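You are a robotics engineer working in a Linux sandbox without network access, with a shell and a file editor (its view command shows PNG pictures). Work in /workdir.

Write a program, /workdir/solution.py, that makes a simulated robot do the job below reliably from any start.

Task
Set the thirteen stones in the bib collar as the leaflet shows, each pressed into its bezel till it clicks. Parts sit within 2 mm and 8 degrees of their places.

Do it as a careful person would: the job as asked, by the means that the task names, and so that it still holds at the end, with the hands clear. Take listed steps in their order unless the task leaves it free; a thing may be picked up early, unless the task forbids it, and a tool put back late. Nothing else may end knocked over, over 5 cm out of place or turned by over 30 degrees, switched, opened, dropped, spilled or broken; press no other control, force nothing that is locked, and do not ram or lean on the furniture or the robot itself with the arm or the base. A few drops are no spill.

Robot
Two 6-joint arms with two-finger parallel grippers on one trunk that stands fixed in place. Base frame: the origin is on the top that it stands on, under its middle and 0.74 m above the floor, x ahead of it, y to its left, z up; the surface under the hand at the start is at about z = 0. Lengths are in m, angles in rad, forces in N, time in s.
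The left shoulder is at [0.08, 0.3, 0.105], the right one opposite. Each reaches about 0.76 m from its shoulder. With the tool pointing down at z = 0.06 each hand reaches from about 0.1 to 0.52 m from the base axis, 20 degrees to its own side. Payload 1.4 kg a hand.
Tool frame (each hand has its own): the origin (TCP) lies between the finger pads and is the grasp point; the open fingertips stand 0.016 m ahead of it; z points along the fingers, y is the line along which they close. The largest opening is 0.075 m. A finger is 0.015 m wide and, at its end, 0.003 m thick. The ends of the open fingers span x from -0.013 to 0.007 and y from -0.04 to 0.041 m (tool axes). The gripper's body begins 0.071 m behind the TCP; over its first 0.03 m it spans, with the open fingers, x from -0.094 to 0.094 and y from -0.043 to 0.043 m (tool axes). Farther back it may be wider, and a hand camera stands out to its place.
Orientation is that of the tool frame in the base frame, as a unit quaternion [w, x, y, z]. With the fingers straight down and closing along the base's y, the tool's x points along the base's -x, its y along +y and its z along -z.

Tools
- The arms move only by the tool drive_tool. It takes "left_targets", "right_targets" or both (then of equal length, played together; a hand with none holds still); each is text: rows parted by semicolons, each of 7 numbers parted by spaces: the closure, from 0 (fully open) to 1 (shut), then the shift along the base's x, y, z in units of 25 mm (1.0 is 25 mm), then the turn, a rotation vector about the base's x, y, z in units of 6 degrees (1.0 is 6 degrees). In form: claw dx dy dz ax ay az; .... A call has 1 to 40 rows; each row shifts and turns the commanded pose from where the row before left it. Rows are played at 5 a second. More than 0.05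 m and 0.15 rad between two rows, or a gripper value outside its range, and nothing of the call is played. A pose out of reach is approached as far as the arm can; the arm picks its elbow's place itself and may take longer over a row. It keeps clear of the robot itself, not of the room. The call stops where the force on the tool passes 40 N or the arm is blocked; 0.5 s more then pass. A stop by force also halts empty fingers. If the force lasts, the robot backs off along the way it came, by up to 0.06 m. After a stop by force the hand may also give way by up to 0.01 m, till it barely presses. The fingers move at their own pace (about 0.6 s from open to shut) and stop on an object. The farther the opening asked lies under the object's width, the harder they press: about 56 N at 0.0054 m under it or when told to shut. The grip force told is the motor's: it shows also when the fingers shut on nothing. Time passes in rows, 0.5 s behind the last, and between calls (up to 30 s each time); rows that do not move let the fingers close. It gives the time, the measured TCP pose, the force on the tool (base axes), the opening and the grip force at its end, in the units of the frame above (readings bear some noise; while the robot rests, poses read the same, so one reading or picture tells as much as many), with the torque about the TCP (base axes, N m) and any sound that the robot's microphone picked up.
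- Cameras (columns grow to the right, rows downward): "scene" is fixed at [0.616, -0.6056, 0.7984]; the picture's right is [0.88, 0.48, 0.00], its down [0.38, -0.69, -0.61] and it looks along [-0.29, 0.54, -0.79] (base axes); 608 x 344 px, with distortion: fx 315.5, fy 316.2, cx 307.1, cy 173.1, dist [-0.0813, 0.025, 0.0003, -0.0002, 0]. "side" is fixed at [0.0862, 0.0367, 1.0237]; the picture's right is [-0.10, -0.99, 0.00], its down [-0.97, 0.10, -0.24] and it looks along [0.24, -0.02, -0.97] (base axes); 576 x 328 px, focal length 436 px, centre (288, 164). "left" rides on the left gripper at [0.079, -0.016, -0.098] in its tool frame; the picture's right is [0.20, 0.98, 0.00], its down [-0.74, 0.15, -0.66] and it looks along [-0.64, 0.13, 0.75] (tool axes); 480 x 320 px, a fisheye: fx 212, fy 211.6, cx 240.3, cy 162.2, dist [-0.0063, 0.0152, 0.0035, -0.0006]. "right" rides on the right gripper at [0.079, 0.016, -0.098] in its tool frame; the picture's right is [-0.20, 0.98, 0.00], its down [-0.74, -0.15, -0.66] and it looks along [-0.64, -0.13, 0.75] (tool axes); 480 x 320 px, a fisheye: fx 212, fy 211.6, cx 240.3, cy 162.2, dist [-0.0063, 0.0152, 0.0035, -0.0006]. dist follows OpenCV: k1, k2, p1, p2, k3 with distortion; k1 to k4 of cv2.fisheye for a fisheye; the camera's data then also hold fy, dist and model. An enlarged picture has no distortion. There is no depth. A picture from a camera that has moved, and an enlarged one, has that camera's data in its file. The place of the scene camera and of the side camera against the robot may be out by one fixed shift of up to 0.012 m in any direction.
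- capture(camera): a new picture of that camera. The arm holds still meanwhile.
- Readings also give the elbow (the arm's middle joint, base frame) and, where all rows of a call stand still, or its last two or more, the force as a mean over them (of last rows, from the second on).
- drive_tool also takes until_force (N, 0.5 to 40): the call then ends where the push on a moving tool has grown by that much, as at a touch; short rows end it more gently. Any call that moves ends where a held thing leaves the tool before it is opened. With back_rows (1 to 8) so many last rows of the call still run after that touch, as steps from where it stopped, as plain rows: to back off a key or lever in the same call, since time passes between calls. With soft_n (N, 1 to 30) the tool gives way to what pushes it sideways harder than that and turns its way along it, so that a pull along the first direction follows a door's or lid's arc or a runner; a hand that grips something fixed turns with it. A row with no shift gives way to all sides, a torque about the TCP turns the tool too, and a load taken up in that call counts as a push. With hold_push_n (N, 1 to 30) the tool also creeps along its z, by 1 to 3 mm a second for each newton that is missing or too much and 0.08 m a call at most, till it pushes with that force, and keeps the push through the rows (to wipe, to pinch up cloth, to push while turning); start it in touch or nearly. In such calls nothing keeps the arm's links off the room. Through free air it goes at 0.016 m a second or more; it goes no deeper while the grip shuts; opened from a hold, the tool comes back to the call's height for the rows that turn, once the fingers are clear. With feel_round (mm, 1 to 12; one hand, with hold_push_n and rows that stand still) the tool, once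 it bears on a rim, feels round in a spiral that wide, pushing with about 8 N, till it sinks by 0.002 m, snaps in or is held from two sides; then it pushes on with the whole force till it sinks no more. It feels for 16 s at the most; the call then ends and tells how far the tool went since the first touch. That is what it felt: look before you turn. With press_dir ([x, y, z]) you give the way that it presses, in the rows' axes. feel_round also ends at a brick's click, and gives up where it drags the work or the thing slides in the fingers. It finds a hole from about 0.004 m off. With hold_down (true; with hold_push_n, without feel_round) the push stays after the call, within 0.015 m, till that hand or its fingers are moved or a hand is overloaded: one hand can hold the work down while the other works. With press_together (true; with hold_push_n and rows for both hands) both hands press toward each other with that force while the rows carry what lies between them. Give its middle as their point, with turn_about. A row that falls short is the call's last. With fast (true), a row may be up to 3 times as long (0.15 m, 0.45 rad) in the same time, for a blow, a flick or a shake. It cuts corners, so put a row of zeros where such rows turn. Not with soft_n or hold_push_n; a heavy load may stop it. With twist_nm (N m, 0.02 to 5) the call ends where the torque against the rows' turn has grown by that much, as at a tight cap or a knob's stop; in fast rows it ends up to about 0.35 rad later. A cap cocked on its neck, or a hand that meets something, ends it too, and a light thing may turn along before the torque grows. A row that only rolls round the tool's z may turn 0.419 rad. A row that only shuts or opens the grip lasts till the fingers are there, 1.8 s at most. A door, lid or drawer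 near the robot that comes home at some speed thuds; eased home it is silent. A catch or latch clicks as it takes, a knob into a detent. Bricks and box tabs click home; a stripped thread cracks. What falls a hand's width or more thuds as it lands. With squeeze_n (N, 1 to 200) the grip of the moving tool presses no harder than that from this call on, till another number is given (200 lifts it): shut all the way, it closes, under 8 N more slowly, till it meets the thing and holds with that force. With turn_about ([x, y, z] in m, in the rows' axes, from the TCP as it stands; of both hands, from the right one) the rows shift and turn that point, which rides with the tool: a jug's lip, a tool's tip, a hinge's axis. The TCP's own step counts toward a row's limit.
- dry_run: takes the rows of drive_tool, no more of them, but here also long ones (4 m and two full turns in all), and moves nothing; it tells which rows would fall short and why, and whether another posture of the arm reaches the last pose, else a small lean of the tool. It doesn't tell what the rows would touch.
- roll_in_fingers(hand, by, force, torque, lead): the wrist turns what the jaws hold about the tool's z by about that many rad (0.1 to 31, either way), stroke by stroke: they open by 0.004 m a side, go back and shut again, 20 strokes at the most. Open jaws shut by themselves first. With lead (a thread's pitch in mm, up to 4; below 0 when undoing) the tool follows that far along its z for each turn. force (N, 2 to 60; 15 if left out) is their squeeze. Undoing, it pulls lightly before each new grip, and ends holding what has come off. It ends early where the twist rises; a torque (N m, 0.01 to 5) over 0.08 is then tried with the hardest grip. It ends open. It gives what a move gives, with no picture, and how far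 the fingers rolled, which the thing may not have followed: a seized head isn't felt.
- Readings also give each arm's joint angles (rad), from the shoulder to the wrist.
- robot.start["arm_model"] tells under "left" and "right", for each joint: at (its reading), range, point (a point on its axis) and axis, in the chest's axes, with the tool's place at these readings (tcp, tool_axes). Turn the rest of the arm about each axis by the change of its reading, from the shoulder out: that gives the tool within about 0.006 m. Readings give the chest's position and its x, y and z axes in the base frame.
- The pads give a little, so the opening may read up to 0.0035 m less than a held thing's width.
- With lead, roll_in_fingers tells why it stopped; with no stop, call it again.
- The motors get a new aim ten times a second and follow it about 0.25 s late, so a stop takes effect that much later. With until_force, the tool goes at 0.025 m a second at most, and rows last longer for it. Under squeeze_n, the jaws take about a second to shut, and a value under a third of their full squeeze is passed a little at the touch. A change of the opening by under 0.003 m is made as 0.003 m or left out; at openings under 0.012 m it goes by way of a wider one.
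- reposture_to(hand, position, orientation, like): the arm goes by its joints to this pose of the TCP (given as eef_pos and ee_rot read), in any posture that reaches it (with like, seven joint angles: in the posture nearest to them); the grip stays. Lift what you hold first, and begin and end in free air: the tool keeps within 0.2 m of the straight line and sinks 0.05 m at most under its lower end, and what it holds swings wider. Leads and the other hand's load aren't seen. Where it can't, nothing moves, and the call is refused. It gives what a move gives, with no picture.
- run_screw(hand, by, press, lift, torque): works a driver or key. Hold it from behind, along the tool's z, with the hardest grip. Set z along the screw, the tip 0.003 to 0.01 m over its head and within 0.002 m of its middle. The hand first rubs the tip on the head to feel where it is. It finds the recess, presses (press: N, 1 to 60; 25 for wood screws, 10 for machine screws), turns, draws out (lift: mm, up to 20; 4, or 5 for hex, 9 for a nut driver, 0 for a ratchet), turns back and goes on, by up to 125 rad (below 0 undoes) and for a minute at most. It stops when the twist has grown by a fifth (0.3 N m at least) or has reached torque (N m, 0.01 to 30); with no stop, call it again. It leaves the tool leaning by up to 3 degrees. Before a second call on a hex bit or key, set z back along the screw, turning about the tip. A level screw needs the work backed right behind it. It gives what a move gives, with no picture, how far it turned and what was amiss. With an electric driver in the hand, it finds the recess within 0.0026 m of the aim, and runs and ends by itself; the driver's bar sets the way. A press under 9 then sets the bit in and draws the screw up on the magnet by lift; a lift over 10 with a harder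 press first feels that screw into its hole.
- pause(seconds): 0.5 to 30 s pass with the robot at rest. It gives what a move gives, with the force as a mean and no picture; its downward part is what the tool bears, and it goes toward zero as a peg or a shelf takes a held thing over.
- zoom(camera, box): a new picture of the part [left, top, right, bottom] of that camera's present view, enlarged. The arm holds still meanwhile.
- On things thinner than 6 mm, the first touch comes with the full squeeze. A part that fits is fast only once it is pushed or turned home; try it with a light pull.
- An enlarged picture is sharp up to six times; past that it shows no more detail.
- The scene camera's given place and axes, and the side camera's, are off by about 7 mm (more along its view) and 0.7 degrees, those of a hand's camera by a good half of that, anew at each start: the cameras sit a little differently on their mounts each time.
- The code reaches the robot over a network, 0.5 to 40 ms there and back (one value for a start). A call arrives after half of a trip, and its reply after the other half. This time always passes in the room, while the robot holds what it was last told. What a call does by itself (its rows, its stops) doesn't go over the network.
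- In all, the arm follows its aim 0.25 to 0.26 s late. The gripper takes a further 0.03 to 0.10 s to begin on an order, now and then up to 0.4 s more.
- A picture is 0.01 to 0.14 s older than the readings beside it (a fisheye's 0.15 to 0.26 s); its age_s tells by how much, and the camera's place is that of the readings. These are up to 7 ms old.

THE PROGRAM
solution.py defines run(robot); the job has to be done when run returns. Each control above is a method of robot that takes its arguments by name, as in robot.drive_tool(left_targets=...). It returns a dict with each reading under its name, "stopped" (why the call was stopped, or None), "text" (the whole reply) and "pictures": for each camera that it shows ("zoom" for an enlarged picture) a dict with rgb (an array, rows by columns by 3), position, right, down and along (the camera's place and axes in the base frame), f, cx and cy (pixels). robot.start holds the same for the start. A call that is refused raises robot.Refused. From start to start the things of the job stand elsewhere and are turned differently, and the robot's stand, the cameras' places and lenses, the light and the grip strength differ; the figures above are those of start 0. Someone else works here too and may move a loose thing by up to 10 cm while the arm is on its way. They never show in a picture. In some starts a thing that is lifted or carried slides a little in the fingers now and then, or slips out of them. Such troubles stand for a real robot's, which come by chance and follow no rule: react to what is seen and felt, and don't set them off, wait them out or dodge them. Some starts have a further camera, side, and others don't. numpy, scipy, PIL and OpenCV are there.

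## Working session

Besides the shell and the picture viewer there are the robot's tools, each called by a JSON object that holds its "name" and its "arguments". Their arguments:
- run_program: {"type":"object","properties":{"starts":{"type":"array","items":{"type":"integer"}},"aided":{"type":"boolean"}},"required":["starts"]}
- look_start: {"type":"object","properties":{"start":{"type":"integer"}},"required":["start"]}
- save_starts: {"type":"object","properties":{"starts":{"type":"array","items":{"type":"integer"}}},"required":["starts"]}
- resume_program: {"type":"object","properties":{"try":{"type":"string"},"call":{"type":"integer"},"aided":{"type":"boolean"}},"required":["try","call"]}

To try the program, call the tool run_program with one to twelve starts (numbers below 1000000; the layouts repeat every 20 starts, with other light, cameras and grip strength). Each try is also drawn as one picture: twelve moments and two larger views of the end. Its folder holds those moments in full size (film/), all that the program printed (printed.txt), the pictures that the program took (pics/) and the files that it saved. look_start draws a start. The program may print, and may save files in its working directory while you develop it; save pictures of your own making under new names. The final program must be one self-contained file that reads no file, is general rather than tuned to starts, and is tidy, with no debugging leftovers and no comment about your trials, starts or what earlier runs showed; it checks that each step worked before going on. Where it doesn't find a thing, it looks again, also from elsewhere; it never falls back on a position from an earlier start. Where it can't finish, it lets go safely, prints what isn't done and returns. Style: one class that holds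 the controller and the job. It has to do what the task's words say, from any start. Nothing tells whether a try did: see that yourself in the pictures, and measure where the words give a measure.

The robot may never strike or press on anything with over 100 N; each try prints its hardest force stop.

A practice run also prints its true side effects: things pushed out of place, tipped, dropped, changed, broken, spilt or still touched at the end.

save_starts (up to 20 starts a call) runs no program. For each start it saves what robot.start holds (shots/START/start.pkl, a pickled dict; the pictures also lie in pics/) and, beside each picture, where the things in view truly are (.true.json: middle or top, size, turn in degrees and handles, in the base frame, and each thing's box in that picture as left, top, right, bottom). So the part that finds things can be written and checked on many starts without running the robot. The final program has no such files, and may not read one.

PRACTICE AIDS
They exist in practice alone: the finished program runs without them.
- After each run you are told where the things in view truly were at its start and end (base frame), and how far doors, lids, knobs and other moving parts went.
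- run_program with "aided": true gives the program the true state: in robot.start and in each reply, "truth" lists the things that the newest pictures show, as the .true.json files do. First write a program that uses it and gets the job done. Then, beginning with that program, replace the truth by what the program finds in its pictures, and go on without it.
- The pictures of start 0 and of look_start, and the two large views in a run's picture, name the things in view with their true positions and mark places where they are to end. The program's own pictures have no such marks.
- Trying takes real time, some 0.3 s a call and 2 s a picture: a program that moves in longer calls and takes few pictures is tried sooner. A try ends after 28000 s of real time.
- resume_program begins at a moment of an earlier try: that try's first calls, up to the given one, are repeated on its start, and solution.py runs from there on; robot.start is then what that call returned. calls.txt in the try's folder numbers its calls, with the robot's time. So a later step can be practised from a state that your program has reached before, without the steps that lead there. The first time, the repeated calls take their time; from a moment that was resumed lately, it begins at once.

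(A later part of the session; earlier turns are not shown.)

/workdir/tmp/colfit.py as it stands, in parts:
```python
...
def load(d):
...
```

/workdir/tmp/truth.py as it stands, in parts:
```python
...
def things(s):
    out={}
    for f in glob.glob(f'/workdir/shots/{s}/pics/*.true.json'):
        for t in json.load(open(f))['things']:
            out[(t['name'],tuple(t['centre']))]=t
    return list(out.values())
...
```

View /workdir/start0/pics/000_scene.png

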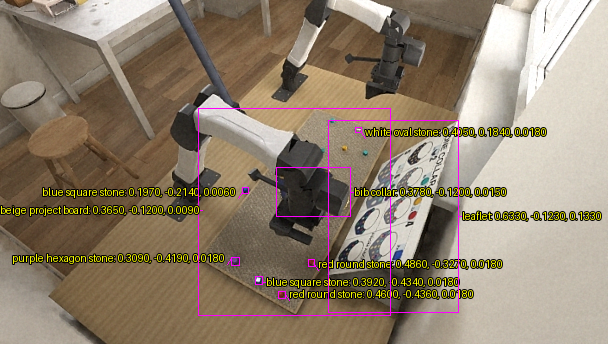

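```bash
cd /workdir; cat tmp/truth.py; cat dev/base.py; python3 -c "
exec(open('tmp/truth.py').read())
for t in things(10).values() if isinstance(things(10),dict) else things(10): print({k:v for k,v in t.items() if k!='box'})
"; ls tmp shots/3 shots/3/pics
```

```text
import json,glob,pickle
def things(s):
    out={}
    for f in glob.glob(f'/workdir/shots/{s}/pics/*.true.json'):
        for t in json.load(open(f))['things']:
            out[(t['name'],tuple(t['centre']))]=t
    return list(out.values())
if __name__=='__main__':
  for s in range(20):
    T=things(s)
    d=pickle.load(open(f'shots/{s}/start.pkl','rb'))
    print('---',s,len(T),d['left_eef_pos'],d['right_eef_pos'],d['chest position'],d['left_elbow'])
    for t in sorted(T,key=lambda t:t['name']):
        print('  ',t['name'],t['centre'],t['size'] if 'stone' not in t['name'] else '',t['yaw'],t['tilt'])
import numpy as np, cv2, pickle, time
from scipy.spatial.transform import Rotation as Rot
np.set_printoptions(precision=4,suppress=True,linewidth=200)
DOWN=np.diag([-1.,1.,-1.])
def rv(v): return cv2.Rodrigues(np.asarray(v,float))[0]
def lg(R): return Rot.from_matrix(R).as_rotvec()
def rz(a): return rv([0,0,a])
def quat(q): return Rot.from_quat([q[1],q[2],q[3],q[0]]).as_matrix()
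class Kin:
    def __init__(s,start,h):
        m=start['arm_model'][h]; idx=[i for i,a in enumerate(m['axis']) if np.linalg.norm(a)>.5]
        s.idx=idx
        c=np.array(start['chest position']); A=np.array(start['chest axes']).T
        s.at=np.array(m['at'])[idx]; s.lim=np.array(m['range'])[idx]
        s.pt=np.array(m['point'])[idx]@A.T+c; ax=np.array(m['axis'])[idx]@A.T; s.ax=ax/np.linalg.norm(ax,axis=1)[:,None]
        s.p0=A@np.array(m['tcp'])+c; s.R0=Rot.from_matrix(A@np.array(m['tool_axes']).T).as_matrix()
    def fk(s,q,jac=False):
        R=np.eye(3); t=np.zeros(3); P=[];W=[]
        for i in range(6):
            P.append(R@s.pt[i]+t); W.append(R@s.ax[i])
            Ri=rv(s.ax[i]*(q[i]-s.at[i])); t=R@(s.pt[i]-Ri@s.pt[i])+t; R=R@Ri
        p=R@s.p0+t; R=R@s.R0
        if not jac: return p,R
        P=np.array(P);W=np.array(W)
        return p,R,np.vstack([np.cross(W,p-P).T,W.T]),P
    def ik(s,p,R,q=None,margin=0.0):
        q=s.at.copy() if q is None else np.array(q,float)
        for it in range(40):
            p1,R1,J,_=s.fk(q,True)
            e=np.r_[p-p1,cv2.Rodrigues(R@R1.T)[0].ravel()]
            if np.abs(e).max()<1e-5: return q,True
            d=np.linalg.solve(J.T@J+1e-5*np.eye(6),J.T@e); d*=min(1,0.4/np.abs(d).max())
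            q=np.clip(q+d,s.lim[:,0]+margin,s.lim[:,1]-margin)
        return q,False
class Cam:
    def __init__(s,p):
        s.rgb=p['rgb']; s.pos=np.array(p['position'],float)
        s.R=Rot.from_matrix(np.array([p['right'],p['down'],p['along']]).T).as_matrix()
        s.K=np.array([[p['f'],0,p['cx']],[0,p.get('fy',p['f']),p['cy']],[0,0,1.]])
        s.model=p.get('model'); s.dist=np.array(p.get('dist',np.zeros(5)),float)
    def local(s,X): return (np.asarray(X,float)-s.pos)@s.R
    def pix(s,Y):
        Y=np.asarray(Y,float); sh=Y.shape[:-1]; Y=Y.reshape(-1,3)
        if s.model=='fisheye':
            r=np.hypot(Y[:,0],Y[:,1])+1e-12; t=np.arctan2(r,Y[:,2]); k=s.dist
            u=Y[:,:2]*(t*(1+k[0]*t**2+k[1]*t**4+k[2]*t**6+k[3]*t**8)/r)[:,None]
        else:
            u=Y[:,:2]/np.maximum(Y[:,2:],1e-6); r2=(u**2).sum(1)[:,None]
            u=u*(1+s.dist[0]*r2+s.dist[1]*r2**2)
        return (u*np.diag(s.K)[:2]+s.K[:2,2]).reshape(*sh,2)
    def project(s,X): return s.pix(s.local(X))
class Bot:
    def __init__(s,robot):
        s.r=robot; s.last=robot.start; s.K={h:Kin(robot.start,h) for h in('left','right')}
        s.cmd={h:(s.pose(h)[0],DOWN.copy()) for h in s.K}; s.claw={h:0. for h in s.K}
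        s.fish={h:Cam(robot.start['pictures'][h]) for h in s.K}
        s.mount={h:((s.fish[h].pos-s.pose(h)[0])@s.pose(h)[1],s.pose(h)[1].T@s.fish[h].R) for h in s.K}
        s.log=[]
    def pose(s,h): return np.array(s.last[h+'_eef_pos']),quat(s.last[h+'_ee_rot'])
    def rows(s,h,way,step=0.045):
        out=[];p0,R0=s.cmd[h]
        for p,R,c in way:
            dp=np.array(p)-p0; dr=lg(R@R0.T); n=int(max(1,np.ceil(np.linalg.norm(dp)/step),np.ceil(np.linalg.norm(dr)/0.14)))
            out+=['%.4f %.4f %.4f %.4f %.4f %.4f %.4f'%(c,*(dp/n/0.025),*(dr/n/np.radians(6)))]*n
            p0,R0=np.array(p,float),R
        s.cmd[h]=(p0,R0); s.claw[h]=c
        return ';'.join(out)
    def go(s,h,p=None,R=None,c=None,via=(),step=0.045,**kw):
        p=s.cmd[h][0] if p is None else p; R=s.cmd[h][1] if R is None else R; c=s.claw[h] if c is None else c
        s.last=s.r.drive_tool(**{h+'_targets':s.rows(h,list(via)+[(p,R,c)],step)},**kw)
        return s.last
    def say(s,h,tag=''):
        r=s.last; p,R=s.pose(h)
        extra={k:v for k,v in r.items() if not k.startswith(('left_','right_','chest')) and k not in('text','clock','truth','pictures') and v is not None and 'joints allow' not in k}
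        print(tag,'t%.1f'%r['clock'],np.round(p*1000,1),'err',np.round((p-s.cmd[h][0])*1000,1),np.round(np.degrees(lg(R@s.cmd[h][1].T)),1),'F',r[h+'_force'],'w',r[h+'_width'],r[h+'_grip_force'],extra)
    def zoom(s,h,X,half,tag='',local=False):
        p,R=s.pose(h); mp,mR=s.mount[h]
        Y=((np.array(X)-mp)@mR) if local else (np.array(X)-(p+R@mp))@(R@mR)
        u=s.fish[h].pix(Y); w=half/np.linalg.norm(Y)*212
        r=s.r.zoom(camera=h,box=[int(max(0,u[0]-w)),int(max(0,u[1]-w)),int(min(480,u[0]+w)),int(min(320,u[1]+w))])
        s.keep(h,r['pictures']['zoom'],tag,r.get('truth')); return Cam(r['pictures']['zoom'])
    def cap(s,h,tag=''):
        r=s.r.capture(camera=h); s.keep(h,r['pictures'][h],tag,r.get('truth')); return Cam(r['pictures'][h])
    def keep(s,h,pic,tag,truth):
        s.log.append(dict(h=h,pic=pic,tag=tag,truth=truth,read={k:v for k,v in s.last.items() if k not in('pictures','truth','text')}))
    def save(s): pickle.dump(s.log,open('log.pkl','wb'))
def alltruth(robot):
    return robot.start['truth']
def fixed_zoom(b,name,X,half,tag=''):
    c=Cam(b.r.start['pictures'][name]); u=c.project(np.array(X)); w=half/np.linalg.norm(np.array(X)-c.pos)*c.K[0,0]
    r=b.r.zoom(camera=name,box=[int(u[0]-w*1.75),int(u[1]-w),int(u[0]+w*1.75),int(u[1]+w)]); b.keep(name,r['pictures']['zoom'],tag,r.get('truth'))
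def settle(b,h,p,n=3,tol=0.001):
    for i in range(n):
        e=np.array(p)-b.pose(h)[0]
        if np.abs(e).max()<tol: break
        b.go(h,b.cmd[h][0]+e)
--- 0 16 [0.3959, 0.2959, 0.1154] [0.3967, -0.2964, 0.1213] [0.0, -0.0, 0.1051] [0.1929, 0.299, 0.3439]
   beige project board [0.365, -0.12, 0.009] [0.68, 0.3, 0.017] -90.0 0
   bib collar [0.378, -0.12, 0.015] [0.182, 0.241, 0.008] -90.0 0
   blue square stone [0.392, -0.434, 0.018]  -70.0 0
   blue square stone [0.197, -0.214, 0.006]  62.0 0
   green drop stone [0.2, -0.154, 0.006]  -64.0 0
   leaflet [0.633, -0.123, 0.133] [0.42, 0.193, 0.265] -90.0 0
   purple hexagon stone [0.309, -0.419, 0.018]  -68.0 0
   red round stone [0.46, -0.436, 0.018]  40.0 0
   red round stone [0.486, -0.327, 0.018]  35.0 0
   teal round stone [0.339, 0.033, 0.018]  84.0 0
   teal round stone [0.47, 0.092, 0.018]  -165.0 0
   teal round stone [0.403, -0.281, 0.018]  -62.0 0
   teal round stone [0.306, 0.18, 0.018]  71.0 0
   white oval stone [0.405, 0.184, 0.018]  110.0 0
   white oval stone [0.199, 0.064, 0.006]  153.0 0
   yellow round stone [0.4, 0.078, 0.018]  -85.0 0
--- 1 16 [0.3968, 0.2955, 0.115] [0.3972, -0.2959, 0.1206] [-0.0, -0.0001, 0.1049] [0.1922, 0.2992, 0.3441]
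   beige project board [0.365, -0.02, 0.009] [0.68, 0.3, 0.017] -90.0 0
   bib collar [0.378, -0.02, 0.015] [0.182, 0.241, 0.008] -90.0 0
   blue square stone [0.383, -0.346, 0.018]  29.0 0
   blue square stone [0.243, -0.151, 0.018]  -14.0 0
   green drop stone [0.254, 0.15, 0.018]  148.0 0
   leaflet [0.633, -0.012, 0.133] [0.42, 0.193, 0.265] -91.0 0
   purple hexagon stone [0.181, -0.019, 0.006]  -40.0 180
   red round stone [0.442, -0.329, 0.018]  125.0 0
   red round stone [0.449, -0.146, 0.018]  -74.0 0
   teal round stone [0.454, 0.178, 0.018]  83.0 0
   teal round stone [0.445, 0.14, 0.018]  40.0 0
   teal round stone [0.384, -0.238, 0.018]  33.0 0
   teal round stone [0.275, 0.252, 0.018]  -89.0 0
   white oval stone [0.33, 0.297, 0.018]  35.0 0
   white oval stone [0.223, 0.245, 0.018]  17.0 0
   yellow round stone [0.478, 0.209, 0.018]  -74.0 0
--- 2 16 [0.3972, 0.2965, 0.1154] [0.3969, -0.2962, 0.1207] [0.0001, 0.0, 0.105] [0.1931, 0.2991, 0.3439]
   beige project board [0.315, 0.03, 0.009] [0.68, 0.3, 0.017] -90.0 0
   bib collar [0.328, 0.03, 0.015] [0.182, 0.241, 0.008] -90.0 0
   blue square stone [0.337, -0.275, 0.018]  123.0 0
   blue square stone [0.299, -0.328, 0.006]  -12.0 180
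   green drop stone [0.259, 0.369, 0.018]  16.0 0
   leaflet [0.573, 0.03, 0.133] [0.42, 0.193, 0.265] -90.0 0
   purple hexagon stone [0.231, -0.291, 0.018]  -176.0 0
   red round stone [0.388, -0.258, 0.018]  172.0 0
   red round stone [0.402, -0.185, 0.018]  -28.0 0
   teal round stone [0.404, 0.244, 0.018]  -89.0 0
   teal round stone [0.359, 0.143, 0.018]  -14.0 0
   teal round stone [0.354, -0.169, 0.018]  23.0 0
   teal round stone [0.224, 0.2, 0.018]  131.0 0
   white oval stone [0.301, 0.39, 0.006]  -77.0 180
   white oval stone [0.18, 0.19, 0.018]  -43.0 0
   yellow round stone [0.398, 0.195, 0.018]  29.0 0
--- 3 16 [0.3972, 0.2958, 0.1153] [0.3981, -0.2961, 0.1208] [-0.0, 0.0, 0.1049] [0.193, 0.2991, 0.3439]
   beige project board [0.365, -0.12, 0.009] [0.68, 0.3, 0.017] -90.0 0
   bib collar [0.378, -0.12, 0.015] [0.182, 0.241, 0.008] -90.0 0
   blue square stone [0.421, -0.414, 0.018]  36.0 0
   blue square stone [0.202, -0.16, 0.01]  -89.0 90
   green drop stone [0.227, 0.159, 0.018]  45.0 0
   leaflet [0.623, -0.12, 0.133] [0.42, 0.193, 0.265] -90.0 0
   purple hexagon stone [0.308, -0.452, 0.018]  -169.0 0
   red round stone [0.352, -0.376, 0.018]  23.0 0
   red round stone [0.401, -0.326, 0.018]  124.0 0
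   teal round stone [0.443, 0.066, 0.018]  156.0 0
   teal round stone [0.358, -0.266, 0.018]  92.0 0
   teal round stone [0.411, -0.253, 0.018]  -167.0 0
   teal round stone [0.287, 0.004, 0.018]  79.0 0
   white oval stone [0.391, 0.169, 0.018]  -117.0 0
   white oval stone [0.28, 0.159, 0.018]  115.0 0
   yellow round stone [0.381, 0.095, 0.018]  48.0 0
--- 4 16 [0.3057, 0.296, 0.1207] [0.398, -0.2961, 0.12] [0.0001, -0.0001, 0.1051] [0.1, 0.3001, 0.3681]
   beige project board [0.414, -0.11, 0.009] [0.68, 0.3, 0.017] -45.0 0
   bib collar [0.423, -0.1, 0.015] [0.182, 0.241, 0.008] -45.0 0
   blue square stone [0.596, -0.284, 0.018]  -81.0 0
   blue square stone [0.315, -0.215, 0.018]  -1.0 0
   green drop stone [0.214, -0.066, 0.018]  102.0 0
   leaflet [0.593, 0.084, 0.133] [0.42, 0.193, 0.265] -45.0 0
   purple hexagon stone [0.506, -0.318, 0.018]  100.0 0
   red round stone [0.658, -0.195, 0.018]  117.0 0
   red round stone [0.59, -0.163, 0.018]  -103.0 0
   teal round stone [0.356, -0.003, 0.018]  40.0 0
   teal round stone [0.29, -0.021, 0.018]  -87.0 0
   teal round stone [0.395, 0.033, 0.018]  -50.0 0
   teal round stone [0.129, 0.023, 0.018]  129.0 0
   white oval stone [0.22, 0.155, 0.018]  73.0 0
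   white oval stone [0.129, 0.085, 0.018]  116.0 0
   yellow round stone [0.397, 0.076, 0.018]  -142.0 0
--- 5 16 [0.3978, 0.2971, 0.1112] [0.3948, -0.2956, 0.123] [-0.0, -0.0001, 0.105] [0.1929, 0.2991, 0.3439]
   beige project board [0.365, -0.02, 0.009] [0.68, 0.3, 0.017] -90.0 0
   bib collar [0.378, -0.02, 0.015] [0.182, 0.241, 0.008] -90.0 0
   blue square stone [0.425, -0.284, 0.018]  177.0 0
   blue square stone [0.27, -0.188, 0.018]  32.0 0
   green drop stone [0.23, 0.23, 0.018]  116.0 0
   leaflet [0.633, 0.001, 0.133] [0.42, 0.193, 0.265] -90.0 0
   purple hexagon stone [0.198, -0.056, 0.006]  -44.0 0
   red round stone [0.347, -0.35, 0.018]  -120.0 0
   red round stone [0.5, -0.14, 0.018]  -48.0 0
   teal round stone [0.382, 0.19, 0.018]  -158.0 0
   teal round stone [0.475, 0.2, 0.018]  126.0 0
   teal round stone [0.352, -0.168, 0.018]  -69.0 0
   teal round stone [0.29, 0.285, 0.018]  -159.0 0
   white oval stone [0.355, 0.282, 0.018]  -80.0 0
   white oval stone [0.184, 0.185, 0.006]  -116.0 0
   yellow round stone [0.345, 0.168, 0.018]  -11.0 0
--- 6 16 [0.3986, 0.2963, 0.1139] [0.3981, -0.2958, 0.1198] [-0.0001, -0.0001, 0.105] [0.193, 0.299, 0.3439]
   beige project board [0.365, -0.02, 0.009] [0.68, 0.3, 0.017] -90.0 0
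   bib collar [0.378, -0.02, 0.015] [0.182, 0.241, 0.008] -90.0 0
   blue square stone [0.363, -0.382, 0.006]  -147.0 180
   blue square stone [0.194, -0.153, 0.006]  99.0 0
   green drop stone [0.312, 0.334, 0.006]  5.0 0
   leaflet [0.631, -0.061, 0.133] [0.42, 0.193, 0.265] -92.0 0
   purple hexagon stone [0.191, -0.192, 0.006]  39.0 180
   red round stone [0.428, -0.327, 0.018]  -8.0 0
   red round stone [0.429, -0.242, 0.018]  -158.0 0
   teal round stone [0.326, 0.152, 0.018]  108.0 0
   teal round stone [0.452, 0.167, 0.018]  102.0 0
   teal round stone [0.455, -0.185, 0.018]  48.0 0
   teal round stone [0.195, 0.151, 0.006]  -75.0 0
   white oval stone [0.438, 0.259, 0.018]  127.0 0
   white oval stone [0.276, 0.102, 0.018]  99.0 0
   yellow round stone [0.437, 0.133, 0.018]  180.0 0
--- 7 16 [0.3964, 0.2953, 0.1151] [0.3965, -0.2962, 0.1207] [-0.0, -0.0001, 0.105] [0.1932, 0.2992, 0.3441]
   beige project board [0.365, -0.02, 0.009] [0.68, 0.3, 0.017] -90.0 0
   bib collar [0.378, -0.02, 0.015] [0.182, 0.241, 0.008] -90.0 0
   blue square stone [0.386, -0.32, 0.018]  113.0 0
   blue square stone [0.121, -0.056, 0.006]  -18.0 0
   green drop stone [0.236, 0.216, 0.018]  79.0 0
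   leaflet [0.634, -0.028, 0.133] [0.42, 0.193, 0.265] -89.0 0
   purple hexagon stone [0.242, -0.231, 0.018]  147.0 0
   red round stone [0.445, -0.316, 0.018]  -91.0 0
   red round stone [0.45, 0.099, 0.018]  124.0 0
   teal round stone [0.467, 0.153, 0.018]  -27.0 0
   teal round stone [0.394, 0.195, 0.018]  -55.0 0
   teal round stone [0.435, -0.186, 0.018]  89.0 0
   teal round stone [0.268, 0.284, 0.018]  145.0 0
   white oval stone [0.337, 0.316, 0.018]  159.0 0
   white oval stone [0.303, 0.235, 0.018]  109.0 0
   yellow round stone [0.334, 0.142, 0.018]  -94.0 0
--- 8 16 [0.3964, 0.2963, 0.1153] [0.3974, -0.2964, 0.1203] [0.0001, -0.0001, 0.105] [0.192, 0.2989, 0.3439]
   beige project board [0.365, -0.12, 0.009] [0.68, 0.3, 0.017] -90.0 0
   bib collar [0.378, -0.12, 0.015] [0.182, 0.241, 0.008] -90.0 0
   blue square stone [0.406, -0.403, 0.018]  14.0 0
   blue square stone [0.226, -0.199, 0.018]  -146.0 0
   green drop stone [0.217, 0.126, 0.018]  144.0 0
   leaflet [0.637, -0.116, 0.133] [0.42, 0.193, 0.265] -89.0 0
   purple hexagon stone [0.277, -0.452, 0.018]  175.0 0
   red round stone [0.352, -0.371, 0.018]  1.0 0
   red round stone [0.491, -0.295, 0.018]  -156.0 0
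   teal round stone [0.393, 0.002, 0.018]  -59.0 0
   teal round stone [0.392, -0.261, 0.018]  -33.0 0
   teal round stone [0.421, -0.307, 0.018]  -51.0 0
   teal round stone [0.305, 0.154, 0.018]  94.0 0
   white oval stone [0.361, 0.236, 0.006]  -175.0 0
   white oval stone [0.313, 0.0, 0.018]  -80.0 0
   yellow round stone [0.401, 0.043, 0.018]  -30.0 0
--- 9 16 [0.3969, 0.2959, 0.1152] [0.398, -0.2964, 0.1206] [-0.0001, 0.0002, 0.1051] [0.193, 0.2991, 0.3443]
   beige project board [0.365, -0.02, 0.009] [0.68, 0.3, 0.017] -90.0 0
   bib collar [0.378, -0.02, 0.015] [0.182, 0.241, 0.008] -90.0 0
   blue square stone [0.448, -0.31, 0.018]  85.0 0
   blue square stone [0.264, -0.284, 0.018]  171.0 0
   green drop stone [0.268, 0.271, 0.018]  88.0 0
   leaflet [0.632, -0.023, 0.133] [0.42, 0.193, 0.265] -92.0 0
   purple hexagon stone [0.198, -0.154, 0.006]  -118.0 0
   red round stone [0.441, -0.257, 0.018]  130.0 0
   red round stone [0.434, -0.156, 0.018]  38.0 0
   teal round stone [0.488, -0.179, 0.018]  -158.0 0
   teal round stone [0.468, 0.121, 0.018]  37.0 0
   teal round stone [0.329, -0.193, 0.018]  -75.0 0
   teal round stone [0.248, 0.171, 0.018]  -128.0 0
   white oval stone [0.418, 0.244, 0.018]  -146.0 0
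   white oval stone [0.22, 0.216, 0.018]  121.0 0
   yellow round stone [0.399, 0.119, 0.018]  106.0 0
--- 10 16 [0.3976, 0.2954, 0.105] [0.3992, -0.2963, 0.1275] [0.0001, -0.0001, 0.1049] [0.1921, 0.2989, 0.344]
   beige project board [0.365, -0.02, 0.009] [0.68, 0.3, 0.017] -90.0 0
   bib collar [0.378, -0.02, 0.015] [0.182, 0.241, 0.008] -90.0 0
   blue square stone [0.326, -0.304, 0.018]  88.0 0
   blue square stone [0.244, -0.22, 0.018]  23.0 0
   green drop stone [0.208, 0.164, 0.014]  -80.0 48
   leaflet [0.628, 0.003, 0.133] [0.42, 0.193, 0.265] -89.0 0
   purple hexagon stone [0.098, -0.072, 0.006]  -11.0 0
   red round stone [0.409, -0.274, 0.018]  161.0 0
   red round stone [0.426, -0.192, 0.018]  -147.0 0
   teal round stone [0.364, 0.097, 0.018]  -151.0 0
   teal round stone [0.396, 0.189, 0.018]  33.0 0
   teal round stone [0.38, -0.213, 0.018]  -153.0 0
   teal round stone [0.291, 0.285, 0.018]  119.0 0
   white oval stone [0.459, 0.216, 0.018]  88.0 0
   white oval stone [0.192, -0.133, 0.006]  23.0 180
   yellow round stone [0.459, 0.156, 0.018]  -138.0 0
--- 11 16 [0.3966, 0.296, 0.1155] [0.3974, -0.2958, 0.1205] [-0.0, -0.0001, 0.1051] [0.193, 0.2992, 0.3438]
   beige project board [0.365, -0.02, 0.009] [0.68, 0.3, 0.017] -90.0 0
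   bib collar [0.378, -0.02, 0.015] [0.182, 0.241, 0.008] -90.0 0
   blue square stone [0.363, -0.378, 0.006]  -63.0 0
   blue square stone [0.235, -0.175, 0.018]  -52.0 0
   green drop stone [0.298, 0.301, 0.018]  -98.0 0
   leaflet [0.623, -0.02, 0.133] [0.42, 0.193, 0.265] -90.0 0
   purple hexagon stone [0.207, -0.223, 0.011]  90.0 54
   red round stone [0.433, -0.377, 0.006]  -81.0 0
   red round stone [0.359, -0.192, 0.018]  103.0 0
   teal round stone [0.49, 0.13, 0.018]  -142.0 0
   teal round stone [0.34, 0.168, 0.018]  -116.0 0
   teal round stone [0.402, -0.247, 0.018]  75.0 0
   teal round stone [0.187, -0.026, 0.007]  81.0 136
   white oval stone [0.41, 0.268, 0.018]  -165.0 0
   white oval stone [0.23, 0.152, 0.018]  -111.0 0
   yellow round stone [0.371, 0.207, 0.018]  -93.0 0
--- 12 16 [0.3971, 0.2956, 0.1118] [0.3981, -0.2958, 0.1215] [0.0002, -0.0001, 0.1051] [0.1929, 0.299, 0.3438]
   beige project board [0.365, 0.03, 0.009] [0.68, 0.3, 0.017] -90.0 0
   bib collar [0.378, 0.03, 0.015] [0.182, 0.241, 0.008] -90.0 0
   blue square stone [0.462, -0.221, 0.018]  152.0 0
   blue square stone [0.26, -0.246, 0.018]  -88.0 0
   green drop stone [0.263, -0.148, 0.018]  92.0 0
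   leaflet [0.634, -0.009, 0.133] [0.42, 0.193, 0.265] -90.0 0
   purple hexagon stone [0.208, -0.08, 0.012]  -109.0 54
   red round stone [0.413, -0.21, 0.018]  -117.0 0
   red round stone [0.481, 0.163, 0.018]  61.0 0
   teal round stone [0.388, 0.167, 0.018]  180.0 0
   teal round stone [0.422, 0.188, 0.018]  108.0 0
   teal round stone [0.497, -0.095, 0.018]  -149.0 0
   teal round stone [0.258, 0.208, 0.018]  172.0 0
   white oval stone [0.355, 0.325, 0.018]  -3.0 0
   white oval stone [0.199, 0.205, 0.006]  -15.0 0
   yellow round stone [0.461, 0.255, 0.018]  -134.0 0
--- 13 16 [0.3955, 0.296, 0.1154] [0.3974, -0.2959, 0.1215] [-0.0, 0.0001, 0.1051] [0.1931, 0.299, 0.344]
   beige project board [0.365, -0.12, 0.009] [0.68, 0.3, 0.017] -90.0 0
   bib collar [0.378, -0.12, 0.015] [0.182, 0.241, 0.008] -90.0 0
   blue square stone [0.344, -0.432, 0.018]  -81.0 0
   blue square stone [0.193, -0.177, 0.006]  151.0 180
   green drop stone [0.312, 0.081, 0.018]  61.0 0
   leaflet [0.636, -0.069, 0.133] [0.42, 0.193, 0.265] -91.0 0
   purple hexagon stone [0.149, -0.296, 0.006]  -121.0 0
   red round stone [0.359, -0.474, 0.006]  44.0 0
   red round stone [0.364, -0.321, 0.018]  43.0 0
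   teal round stone [0.419, -0.246, 0.018]  86.0 0
   teal round stone [0.431, 0.104, 0.018]  100.0 0
   teal round stone [0.49, -0.298, 0.018]  -179.0 0
   teal round stone [0.28, 0.231, 0.006]  59.0 0
   white oval stone [0.445, 0.161, 0.018]  44.0 0
   white oval stone [0.197, 0.067, 0.006]  -19.0 0
   yellow round stone [0.482, 0.008, 0.018]  88.0 0
--- 14 16 [0.3965, 0.2962, 0.1154] [0.3973, -0.2956, 0.1211] [-0.0, 0.0002, 0.1051] [0.193, 0.2988, 0.3441]
   beige project board [0.315, -0.07, 0.009] [0.68, 0.3, 0.017] -90.0 0
   bib collar [0.328, -0.07, 0.015] [0.182, 0.241, 0.008] -90.0 0
   blue square stone [0.342, -0.311, 0.018]  -78.0 0
   blue square stone [0.267, -0.342, 0.018]  75.0 0
   green drop stone [0.207, 0.159, 0.018]  6.0 0
   leaflet [0.573, -0.07, 0.133] [0.42, 0.193, 0.265] -90.0 0
   purple hexagon stone [0.213, -0.26, 0.018]  -74.0 0
   red round stone [0.362, -0.345, 0.018]  -141.0 0
   red round stone [0.288, -0.299, 0.018]  -54.0 0
   teal round stone [0.298, 0.131, 0.018]  166.0 0
   teal round stone [0.321, -0.191, 0.018]  -180.0 0
   teal round stone [0.342, -0.229, 0.018]  -150.0 0
   teal round stone [0.226, 0.284, 0.008]  1.0 90
   white oval stone [0.324, 0.226, 0.018]  37.0 0
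   white oval stone [0.261, 0.123, 0.018]  -139.0 0
   yellow round stone [0.361, 0.129, 0.018]  -70.0 0
--- 15 16 [0.3955, 0.2965, 0.1149] [0.3971, -0.296, 0.1206] [-0.0001, 0.0, 0.105] [0.193, 0.2989, 0.3441]
   beige project board [0.365, -0.12, 0.009] [0.68, 0.3, 0.017] -90.0 0
   bib collar [0.378, -0.12, 0.015] [0.182, 0.241, 0.008] -90.0 0
   blue square stone [0.439, -0.397, 0.018]  36.0 0
   blue square stone [0.199, -0.23, 0.006]  82.0 0
   green drop stone [0.293, 0.124, 0.018]  87.0 0
   leaflet [0.626, -0.106, 0.133] [0.42, 0.193, 0.265] -90.0 0
   purple hexagon stone [0.246, -0.284, 0.018]  176.0 0
   red round stone [0.486, -0.356, 0.018]  -148.0 0
   red round stone [0.397, -0.321, 0.018]  -174.0 0
   teal round stone [0.326, 0.035, 0.018]  -96.0 0
   teal round stone [0.437, -0.26, 0.018]  149.0 0
   teal round stone [0.477, -0.268, 0.018]  -112.0 0
   teal round stone [0.164, 0.096, 0.006]  51.0 0
   white oval stone [0.415, 0.16, 0.018]  -97.0 0
   white oval stone [0.254, 0.213, 0.018]  41.0 0
   yellow round stone [0.383, 0.001, 0.018]  32.0 0
--- 16 16 [0.3966, 0.2958, 0.1153] [0.3976, -0.2955, 0.1203] [0.0, -0.0001, 0.105] [0.1931, 0.2989, 0.3439]
   beige project board [0.365, -0.12, 0.009] [0.68, 0.3, 0.017] -90.0 0
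   bib collar [0.378, -0.12, 0.015] [0.182, 0.241, 0.008] -90.0 0
   blue square stone [0.411, -0.417, 0.018]  -51.0 0
   blue square stone [0.196, -0.132, 0.006]  -154.0 0
   green drop stone [0.293, 0.176, 0.018]  144.0 0
   leaflet [0.634, -0.119, 0.133] [0.42, 0.193, 0.265] -89.0 0
   purple hexagon stone [0.189, -0.297, 0.006]  127.0 180
   red round stone [0.355, -0.48, 0.006]  -163.0 0
   red round stone [0.434, -0.335, 0.018]  -66.0 0
   teal round stone [0.474, 0.071, 0.018]  -137.0 0
   teal round stone [0.474, 0.001, 0.018]  -99.0 0
   teal round stone [0.324, -0.259, 0.018]  140.0 0
   teal round stone [0.219, 0.062, 0.018]  -133.0 0
   white oval stone [0.474, 0.141, 0.018]  -102.0 0
   white oval stone [0.312, 0.126, 0.018]  47.0 0
   yellow round stone [0.439, 0.062, 0.018]  -38.0 0
--- 17 16 [0.3977, 0.2962, 0.1047] [0.3979, -0.2955, 0.12] [-0.0001, -0.0001, 0.1051] [0.193, 0.299, 0.3441]
   beige project board [0.365, -0.12, 0.009] [0.68, 0.3, 0.017] -90.0 0
   bib collar [0.378, -0.12, 0.015] [0.182, 0.241, 0.008] -90.0 0
   blue square stone [0.441, -0.457, 0.018]  -101.0 0
   blue square stone [0.197, -0.137, 0.006]  -91.0 0
   green drop stone [0.219, 0.131, 0.018]  139.0 0
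   leaflet [0.637, -0.13, 0.133] [0.42, 0.193, 0.265] -90.0 0
   purple hexagon stone [0.201, -0.257, 0.006]  -115.0 0
   red round stone [0.446, -0.386, 0.018]  81.0 0
   red round stone [0.384, -0.265, 0.018]  -169.0 0
   teal round stone [0.431, 0.03, 0.018]  -83.0 0
   teal round stone [0.443, 0.08, 0.018]  98.0 0
   teal round stone [0.489, -0.324, 0.018]  -40.0 0
   teal round stone [0.234, 0.038, 0.018]  15.0 0
   white oval stone [0.474, 0.158, 0.018]  -43.0 0
   white oval stone [0.258, 0.125, 0.018]  3.0 0
   yellow round stone [0.332, -0.232, 0.018]  -97.0 0
--- 18 16 [0.3972, 0.2963, 0.1096] [0.397, -0.2964, 0.1207] [0.0001, -0.0, 0.1051] [0.193, 0.299, 0.3441]
   beige project board [0.365, -0.12, 0.009] [0.68, 0.3, 0.017] -90.0 0
   bib collar [0.378, -0.12, 0.015] [0.182, 0.241, 0.008] -90.0 0
   blue square stone [0.367, -0.44, 0.018]  -89.0 0
   blue square stone [0.249, -0.266, 0.018]  0.0 0
   green drop stone [0.312, 0.203, 0.018]  -115.0 0
   leaflet [0.636, -0.15, 0.133] [0.42, 0.193, 0.265] -89.0 0
   purple hexagon stone [0.197, -0.332, 0.006]  -127.0 0
   red round stone [0.361, -0.38, 0.018]  -28.0 0
   red round stone [0.479, -0.305, 0.018]  -168.0 0
   teal round stone [0.417, -0.241, 0.018]  -6.0 0
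   teal round stone [0.427, 0.067, 0.018]  71.0 0
   teal round stone [0.401, -0.281, 0.018]  -171.0 0
   teal round stone [0.294, 0.162, 0.018]  110.0 0
   white oval stone [0.391, 0.172, 0.018]  -151.0 0
   white oval stone [0.293, 0.027, 0.018]  158.0 0
   yellow round stone [0.471, 0.071, 0.018]  74.0 0
--- 19 16 [0.3945, 0.2963, 0.1152] [0.3974, -0.2961, 0.1206] [0.0, -0.0001, 0.105] [0.193, 0.2991, 0.3438]
   beige project board [0.315, -0.07, 0.009] [0.68, 0.3, 0.017] -90.0 0
   bib collar [0.328, -0.07, 0.015] [0.182, 0.241, 0.008] -90.0 0
   blue square stone [0.366, -0.378, 0.018]  26.0 0
   blue square stone [0.217, -0.19, 0.018]  -171.0 0
   green drop stone [0.176, -0.078, 0.018]  -156.0 0
   leaflet [0.575, -0.046, 0.133] [0.42, 0.193, 0.265] -89.0 0
   purple hexagon stone [0.217, -0.316, 0.018]  165.0 0
   red round stone [0.414, -0.329, 0.018]  130.0 0
   red round stone [0.38, -0.252, 0.018]  68.0 0
   teal round stone [0.319, 0.048, 0.018]  -112.0 0
   teal round stone [0.42, 0.09, 0.018]  157.0 0
   teal round stone [0.386, -0.188, 0.018]  40.0 0
   teal round stone [0.19, 0.226, 0.018]  147.0 0
   white oval stone [0.429, 0.196, 0.018]  145.0 0
   white oval stone [0.14, 0.106, 0.006]  -174.0 180
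   yellow round stone [0.445, 0.124, 0.018]  32.0 0
{'name': 'teal round stone', 'centre': [0.364, 0.097, 0.018], 'size': [0.016, 0.016, 0.012], 'yaw': -151.0, 'tilt': 0, 'foot_top_z': [0.012, 0.024]}
{'name': 'teal round stone', 'centre': [0.396, 0.189, 0.018], 'size': [0.016, 0.016, 0.012], 'yaw': 33.0, 'tilt': 0, 'foot_top_z': [0.012, 0.024]}
{'name': 'teal round stone', 'centre': [0.38, -0.213, 0.018], 'size': [0.016, 0.016, 0.012], 'yaw': -153.0, 'tilt': 0, 'foot_top_z': [0.012, 0.024]}
{'name': 'teal round stone', 'centre': [0.291, 0.285, 0.018], 'size': [0.016, 0.016, 0.012], 'yaw': 119.0, 'tilt': 0, 'foot_top_z': [0.012, 0.024]}
{'name': 'red round stone', 'centre': [0.409, -0.274, 0.018], 'size': [0.016, 0.016, 0.012], 'yaw': 161.0, 'tilt': 0, 'foot_top_z': [0.012, 0.024]}
{'name': 'red round stone', 'centre': [0.426, -0.192, 0.018], 'size': [0.016, 0.016, 0.012], 'yaw': -147.0, 'tilt': 0, 'foot_top_z': [0.012, 0.024]}
{'name': 'yellow round stone', 'centre': [0.459, 0.156, 0.018], 'size': [0.016, 0.016, 0.012], 'yaw': -138.0, 'tilt': 0, 'foot_top_z': [0.012, 0.024]}
{'name': 'purple hexagon stone', 'centre': [0.098, -0.072, 0.006], 'size': [0.022, 0.019, 0.012], 'yaw': -11.0, 'tilt': 0, 'foot_top_z': [0.0, 0.012]}
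{'name': 'green drop stone', 'centre': [0.208, 0.164, 0.014], 'size': [0.021, 0.028, 0.012], 'yaw': -80.0, 'tilt': 48, 'foot_top_z': [-0.002, 0.03]}
{'name': 'white oval stone', 'centre': [0.459, 0.216, 0.018], 'size': [0.016, 0.023, 0.012], 'yaw': 88.0, 'tilt': 0, 'foot_top_z': [0.012, 0.024]}
{'name': 'white oval stone', 'centre': [0.192, -0.133, 0.006], 'size': [0.016, 0.023, 0.012], 'yaw': 23.0, 'tilt': 180, 'foot_top_z': [0.0, 0.012]}
{'name': 'blue square stone', 'centre': [0.326, -0.304, 0.018], 'size': [0.016, 0.016, 0.012], 'yaw': 88.0, 'tilt': 0, 'foot_top_z': [0.012, 0.024]}
{'name': 'blue square stone', 'centre': [0.244, -0.22, 0.018], 'size': [0.016, 0.016, 0.012], 'yaw': 23.0, 'tilt': 0, 'foot_top_z': [0.012, 0.024]}
{'name': 'beige project board', 'centre': [0.365, -0.02, 0.009], 'size': [0.68, 0.3, 0.017], 'yaw': -90.0, 'tilt': 0, 'foot_top_z': [0.0, 0.017]}
{'name': 'bib collar', 'centre': [0.378, -0.02, 0.015], 'size': [0.182, 0.241, 0.008], 'yaw': -90.0, 'tilt': 0, 'foot_top_z': [0.012, 0.019]}
{'name': 'leaflet', 'centre': [0.628, 0.003, 0.133], 'size': [0.42, 0.193, 0.265], 'yaw': -89.0, 'tilt': 0, 'foot_top_z': [0.0, 0.265]}
shots/3:
pics
start.pkl

shots/3/pics:
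000_left.json
000_left.png
000_left.true.json
000_right.json
000_right.png
000_right.true.json
000_scene.json
000_scene.png
000_scene.true.json
000_side.json
000_side.png
000_side.true.json

tmp:
arm1.py
arm2.py
arm3.py
arm4.py
armdata.pkl
c1.py
col0.py
colfit.py
crops.py
dyn.py
dyn2.py
dyn3.py
f1.py
f2.py
m.png
m2.png
mont.py
prof.py
reach.py
sheet.py
sheet_scene0.png
sheet_scene1.png
sheet_side0.png
sheet_side1.png
t1.py
truth.py
v1.py
```

```bash
cd /workdir; cat tmp/crops.py; python3 -c "
import pickle,glob
for r in sorted(glob.glob('runs/00[59]*/log.pkl')):
    L=pickle.load(open(r,'rb')); print(r,len(L),[e['tag'] for e in L][:40])
"
```

```text
import sys,pickle,cv2,numpy as np,glob
out=sys.argv[1]; cols=int(sys.argv[2]); size=int(sys.argv[3]); pat=sys.argv[4]
ims=[]
for d in sys.argv[5:]:
    for i,e in enumerate(pickle.load(open(d+'/log.pkl','rb'))):
        if not __import__('re').search(pat,e['tag']): continue
        r=e['pic']['rgb']; im=np.zeros((size,size,3),np.uint8); s=size/max(r.shape[:2]); r=cv2.resize(r,None,fx=s,fy=s,interpolation=cv2.INTER_AREA)[:size,:size]; im[:r.shape[0],:r.shape[1]]=r
        cv2.putText(im,'%d %s'%(i,e['tag']),(2,11),0,0.38,(255,255,0),1); ims.append(im)
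while len(ims)%cols: ims.append(np.zeros_like(ims[0]))
cv2.imwrite(out,np.vstack([np.hstack(ims[i:i+cols]) for i in range(0,len(ims),cols)])[...,::-1])
runs/005_start11/log.pkl 14 ['collar', 'collar', 'collar', 'collar', 'teal round stone 136', 'teal round stone 136', 'purple hexagon stone 54', 'purple hexagon stone 54', 'green drop stone 0', 'green drop stone 0', 'white oval stone 0', 'white oval stone 0', 'white oval stone 0', 'white oval stone 0']
runs/005_start2/log.pkl 14 ['collar', 'collar', 'collar', 'collar', 'white oval stone 180', 'white oval stone 180', 'blue square stone 180', 'blue square stone 180', 'purple hexagon stone 0', 'purple hexagon stone 0', 'green drop stone 0', 'green drop stone 0', 'white oval stone 0', 'white oval stone 0']
runs/005_start6/log.pkl 14 ['collar', 'collar', 'collar', 'collar', 'purple hexagon stone 180', 'purple hexagon stone 180', 'blue square stone 180', 'blue square stone 180', 'green drop stone 0', 'green drop stone 0', 'white oval stone 0', 'white oval stone 0', 'white oval stone 0', 'white oval stone 0']
runs/009_start5/log.pkl 44 ['pre', 'pre', 'at', 'held', 'over', 'over', 'over', 'over', 'push', 'feel', 'after', 'pre', 'pre', 'at', 'held', 'over', 'over', 'over', 'over', 'push', 'feel', 'after', 'pre', 'pre', 'at', 'held', 'over', 'over', 'over', 'over', 'push', 'feel', 'after', 'pre', 'pre', 'at', 'held', 'over', 'over', 'over']
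runs/009_start7/log.pkl 44 ['pre', 'pre', 'at', 'held', 'over', 'over', 'over', 'over', 'push', 'feel', 'after', 'pre', 'pre', 'at', 'held', 'over', 'over', 'over', 'over', 'push', 'feel', 'after', 'pre', 'pre', 'at', 'held', 'over', 'over', 'over', 'over', 'push', 'feel', 'after', 'pre', 'pre', 'at', 'held', 'over', 'over', 'over']
```

```bash
cd /workdir; python3 tmp/crops.py tmp/m.png 6 220 'stone' runs/005_start11 runs/005_start2 runs/005_start6;  python3 tmp/crops.py tmp/m2.png 6 220 'pre|held|over|push|after' runs/009_start5
```

```text
(no output)
```

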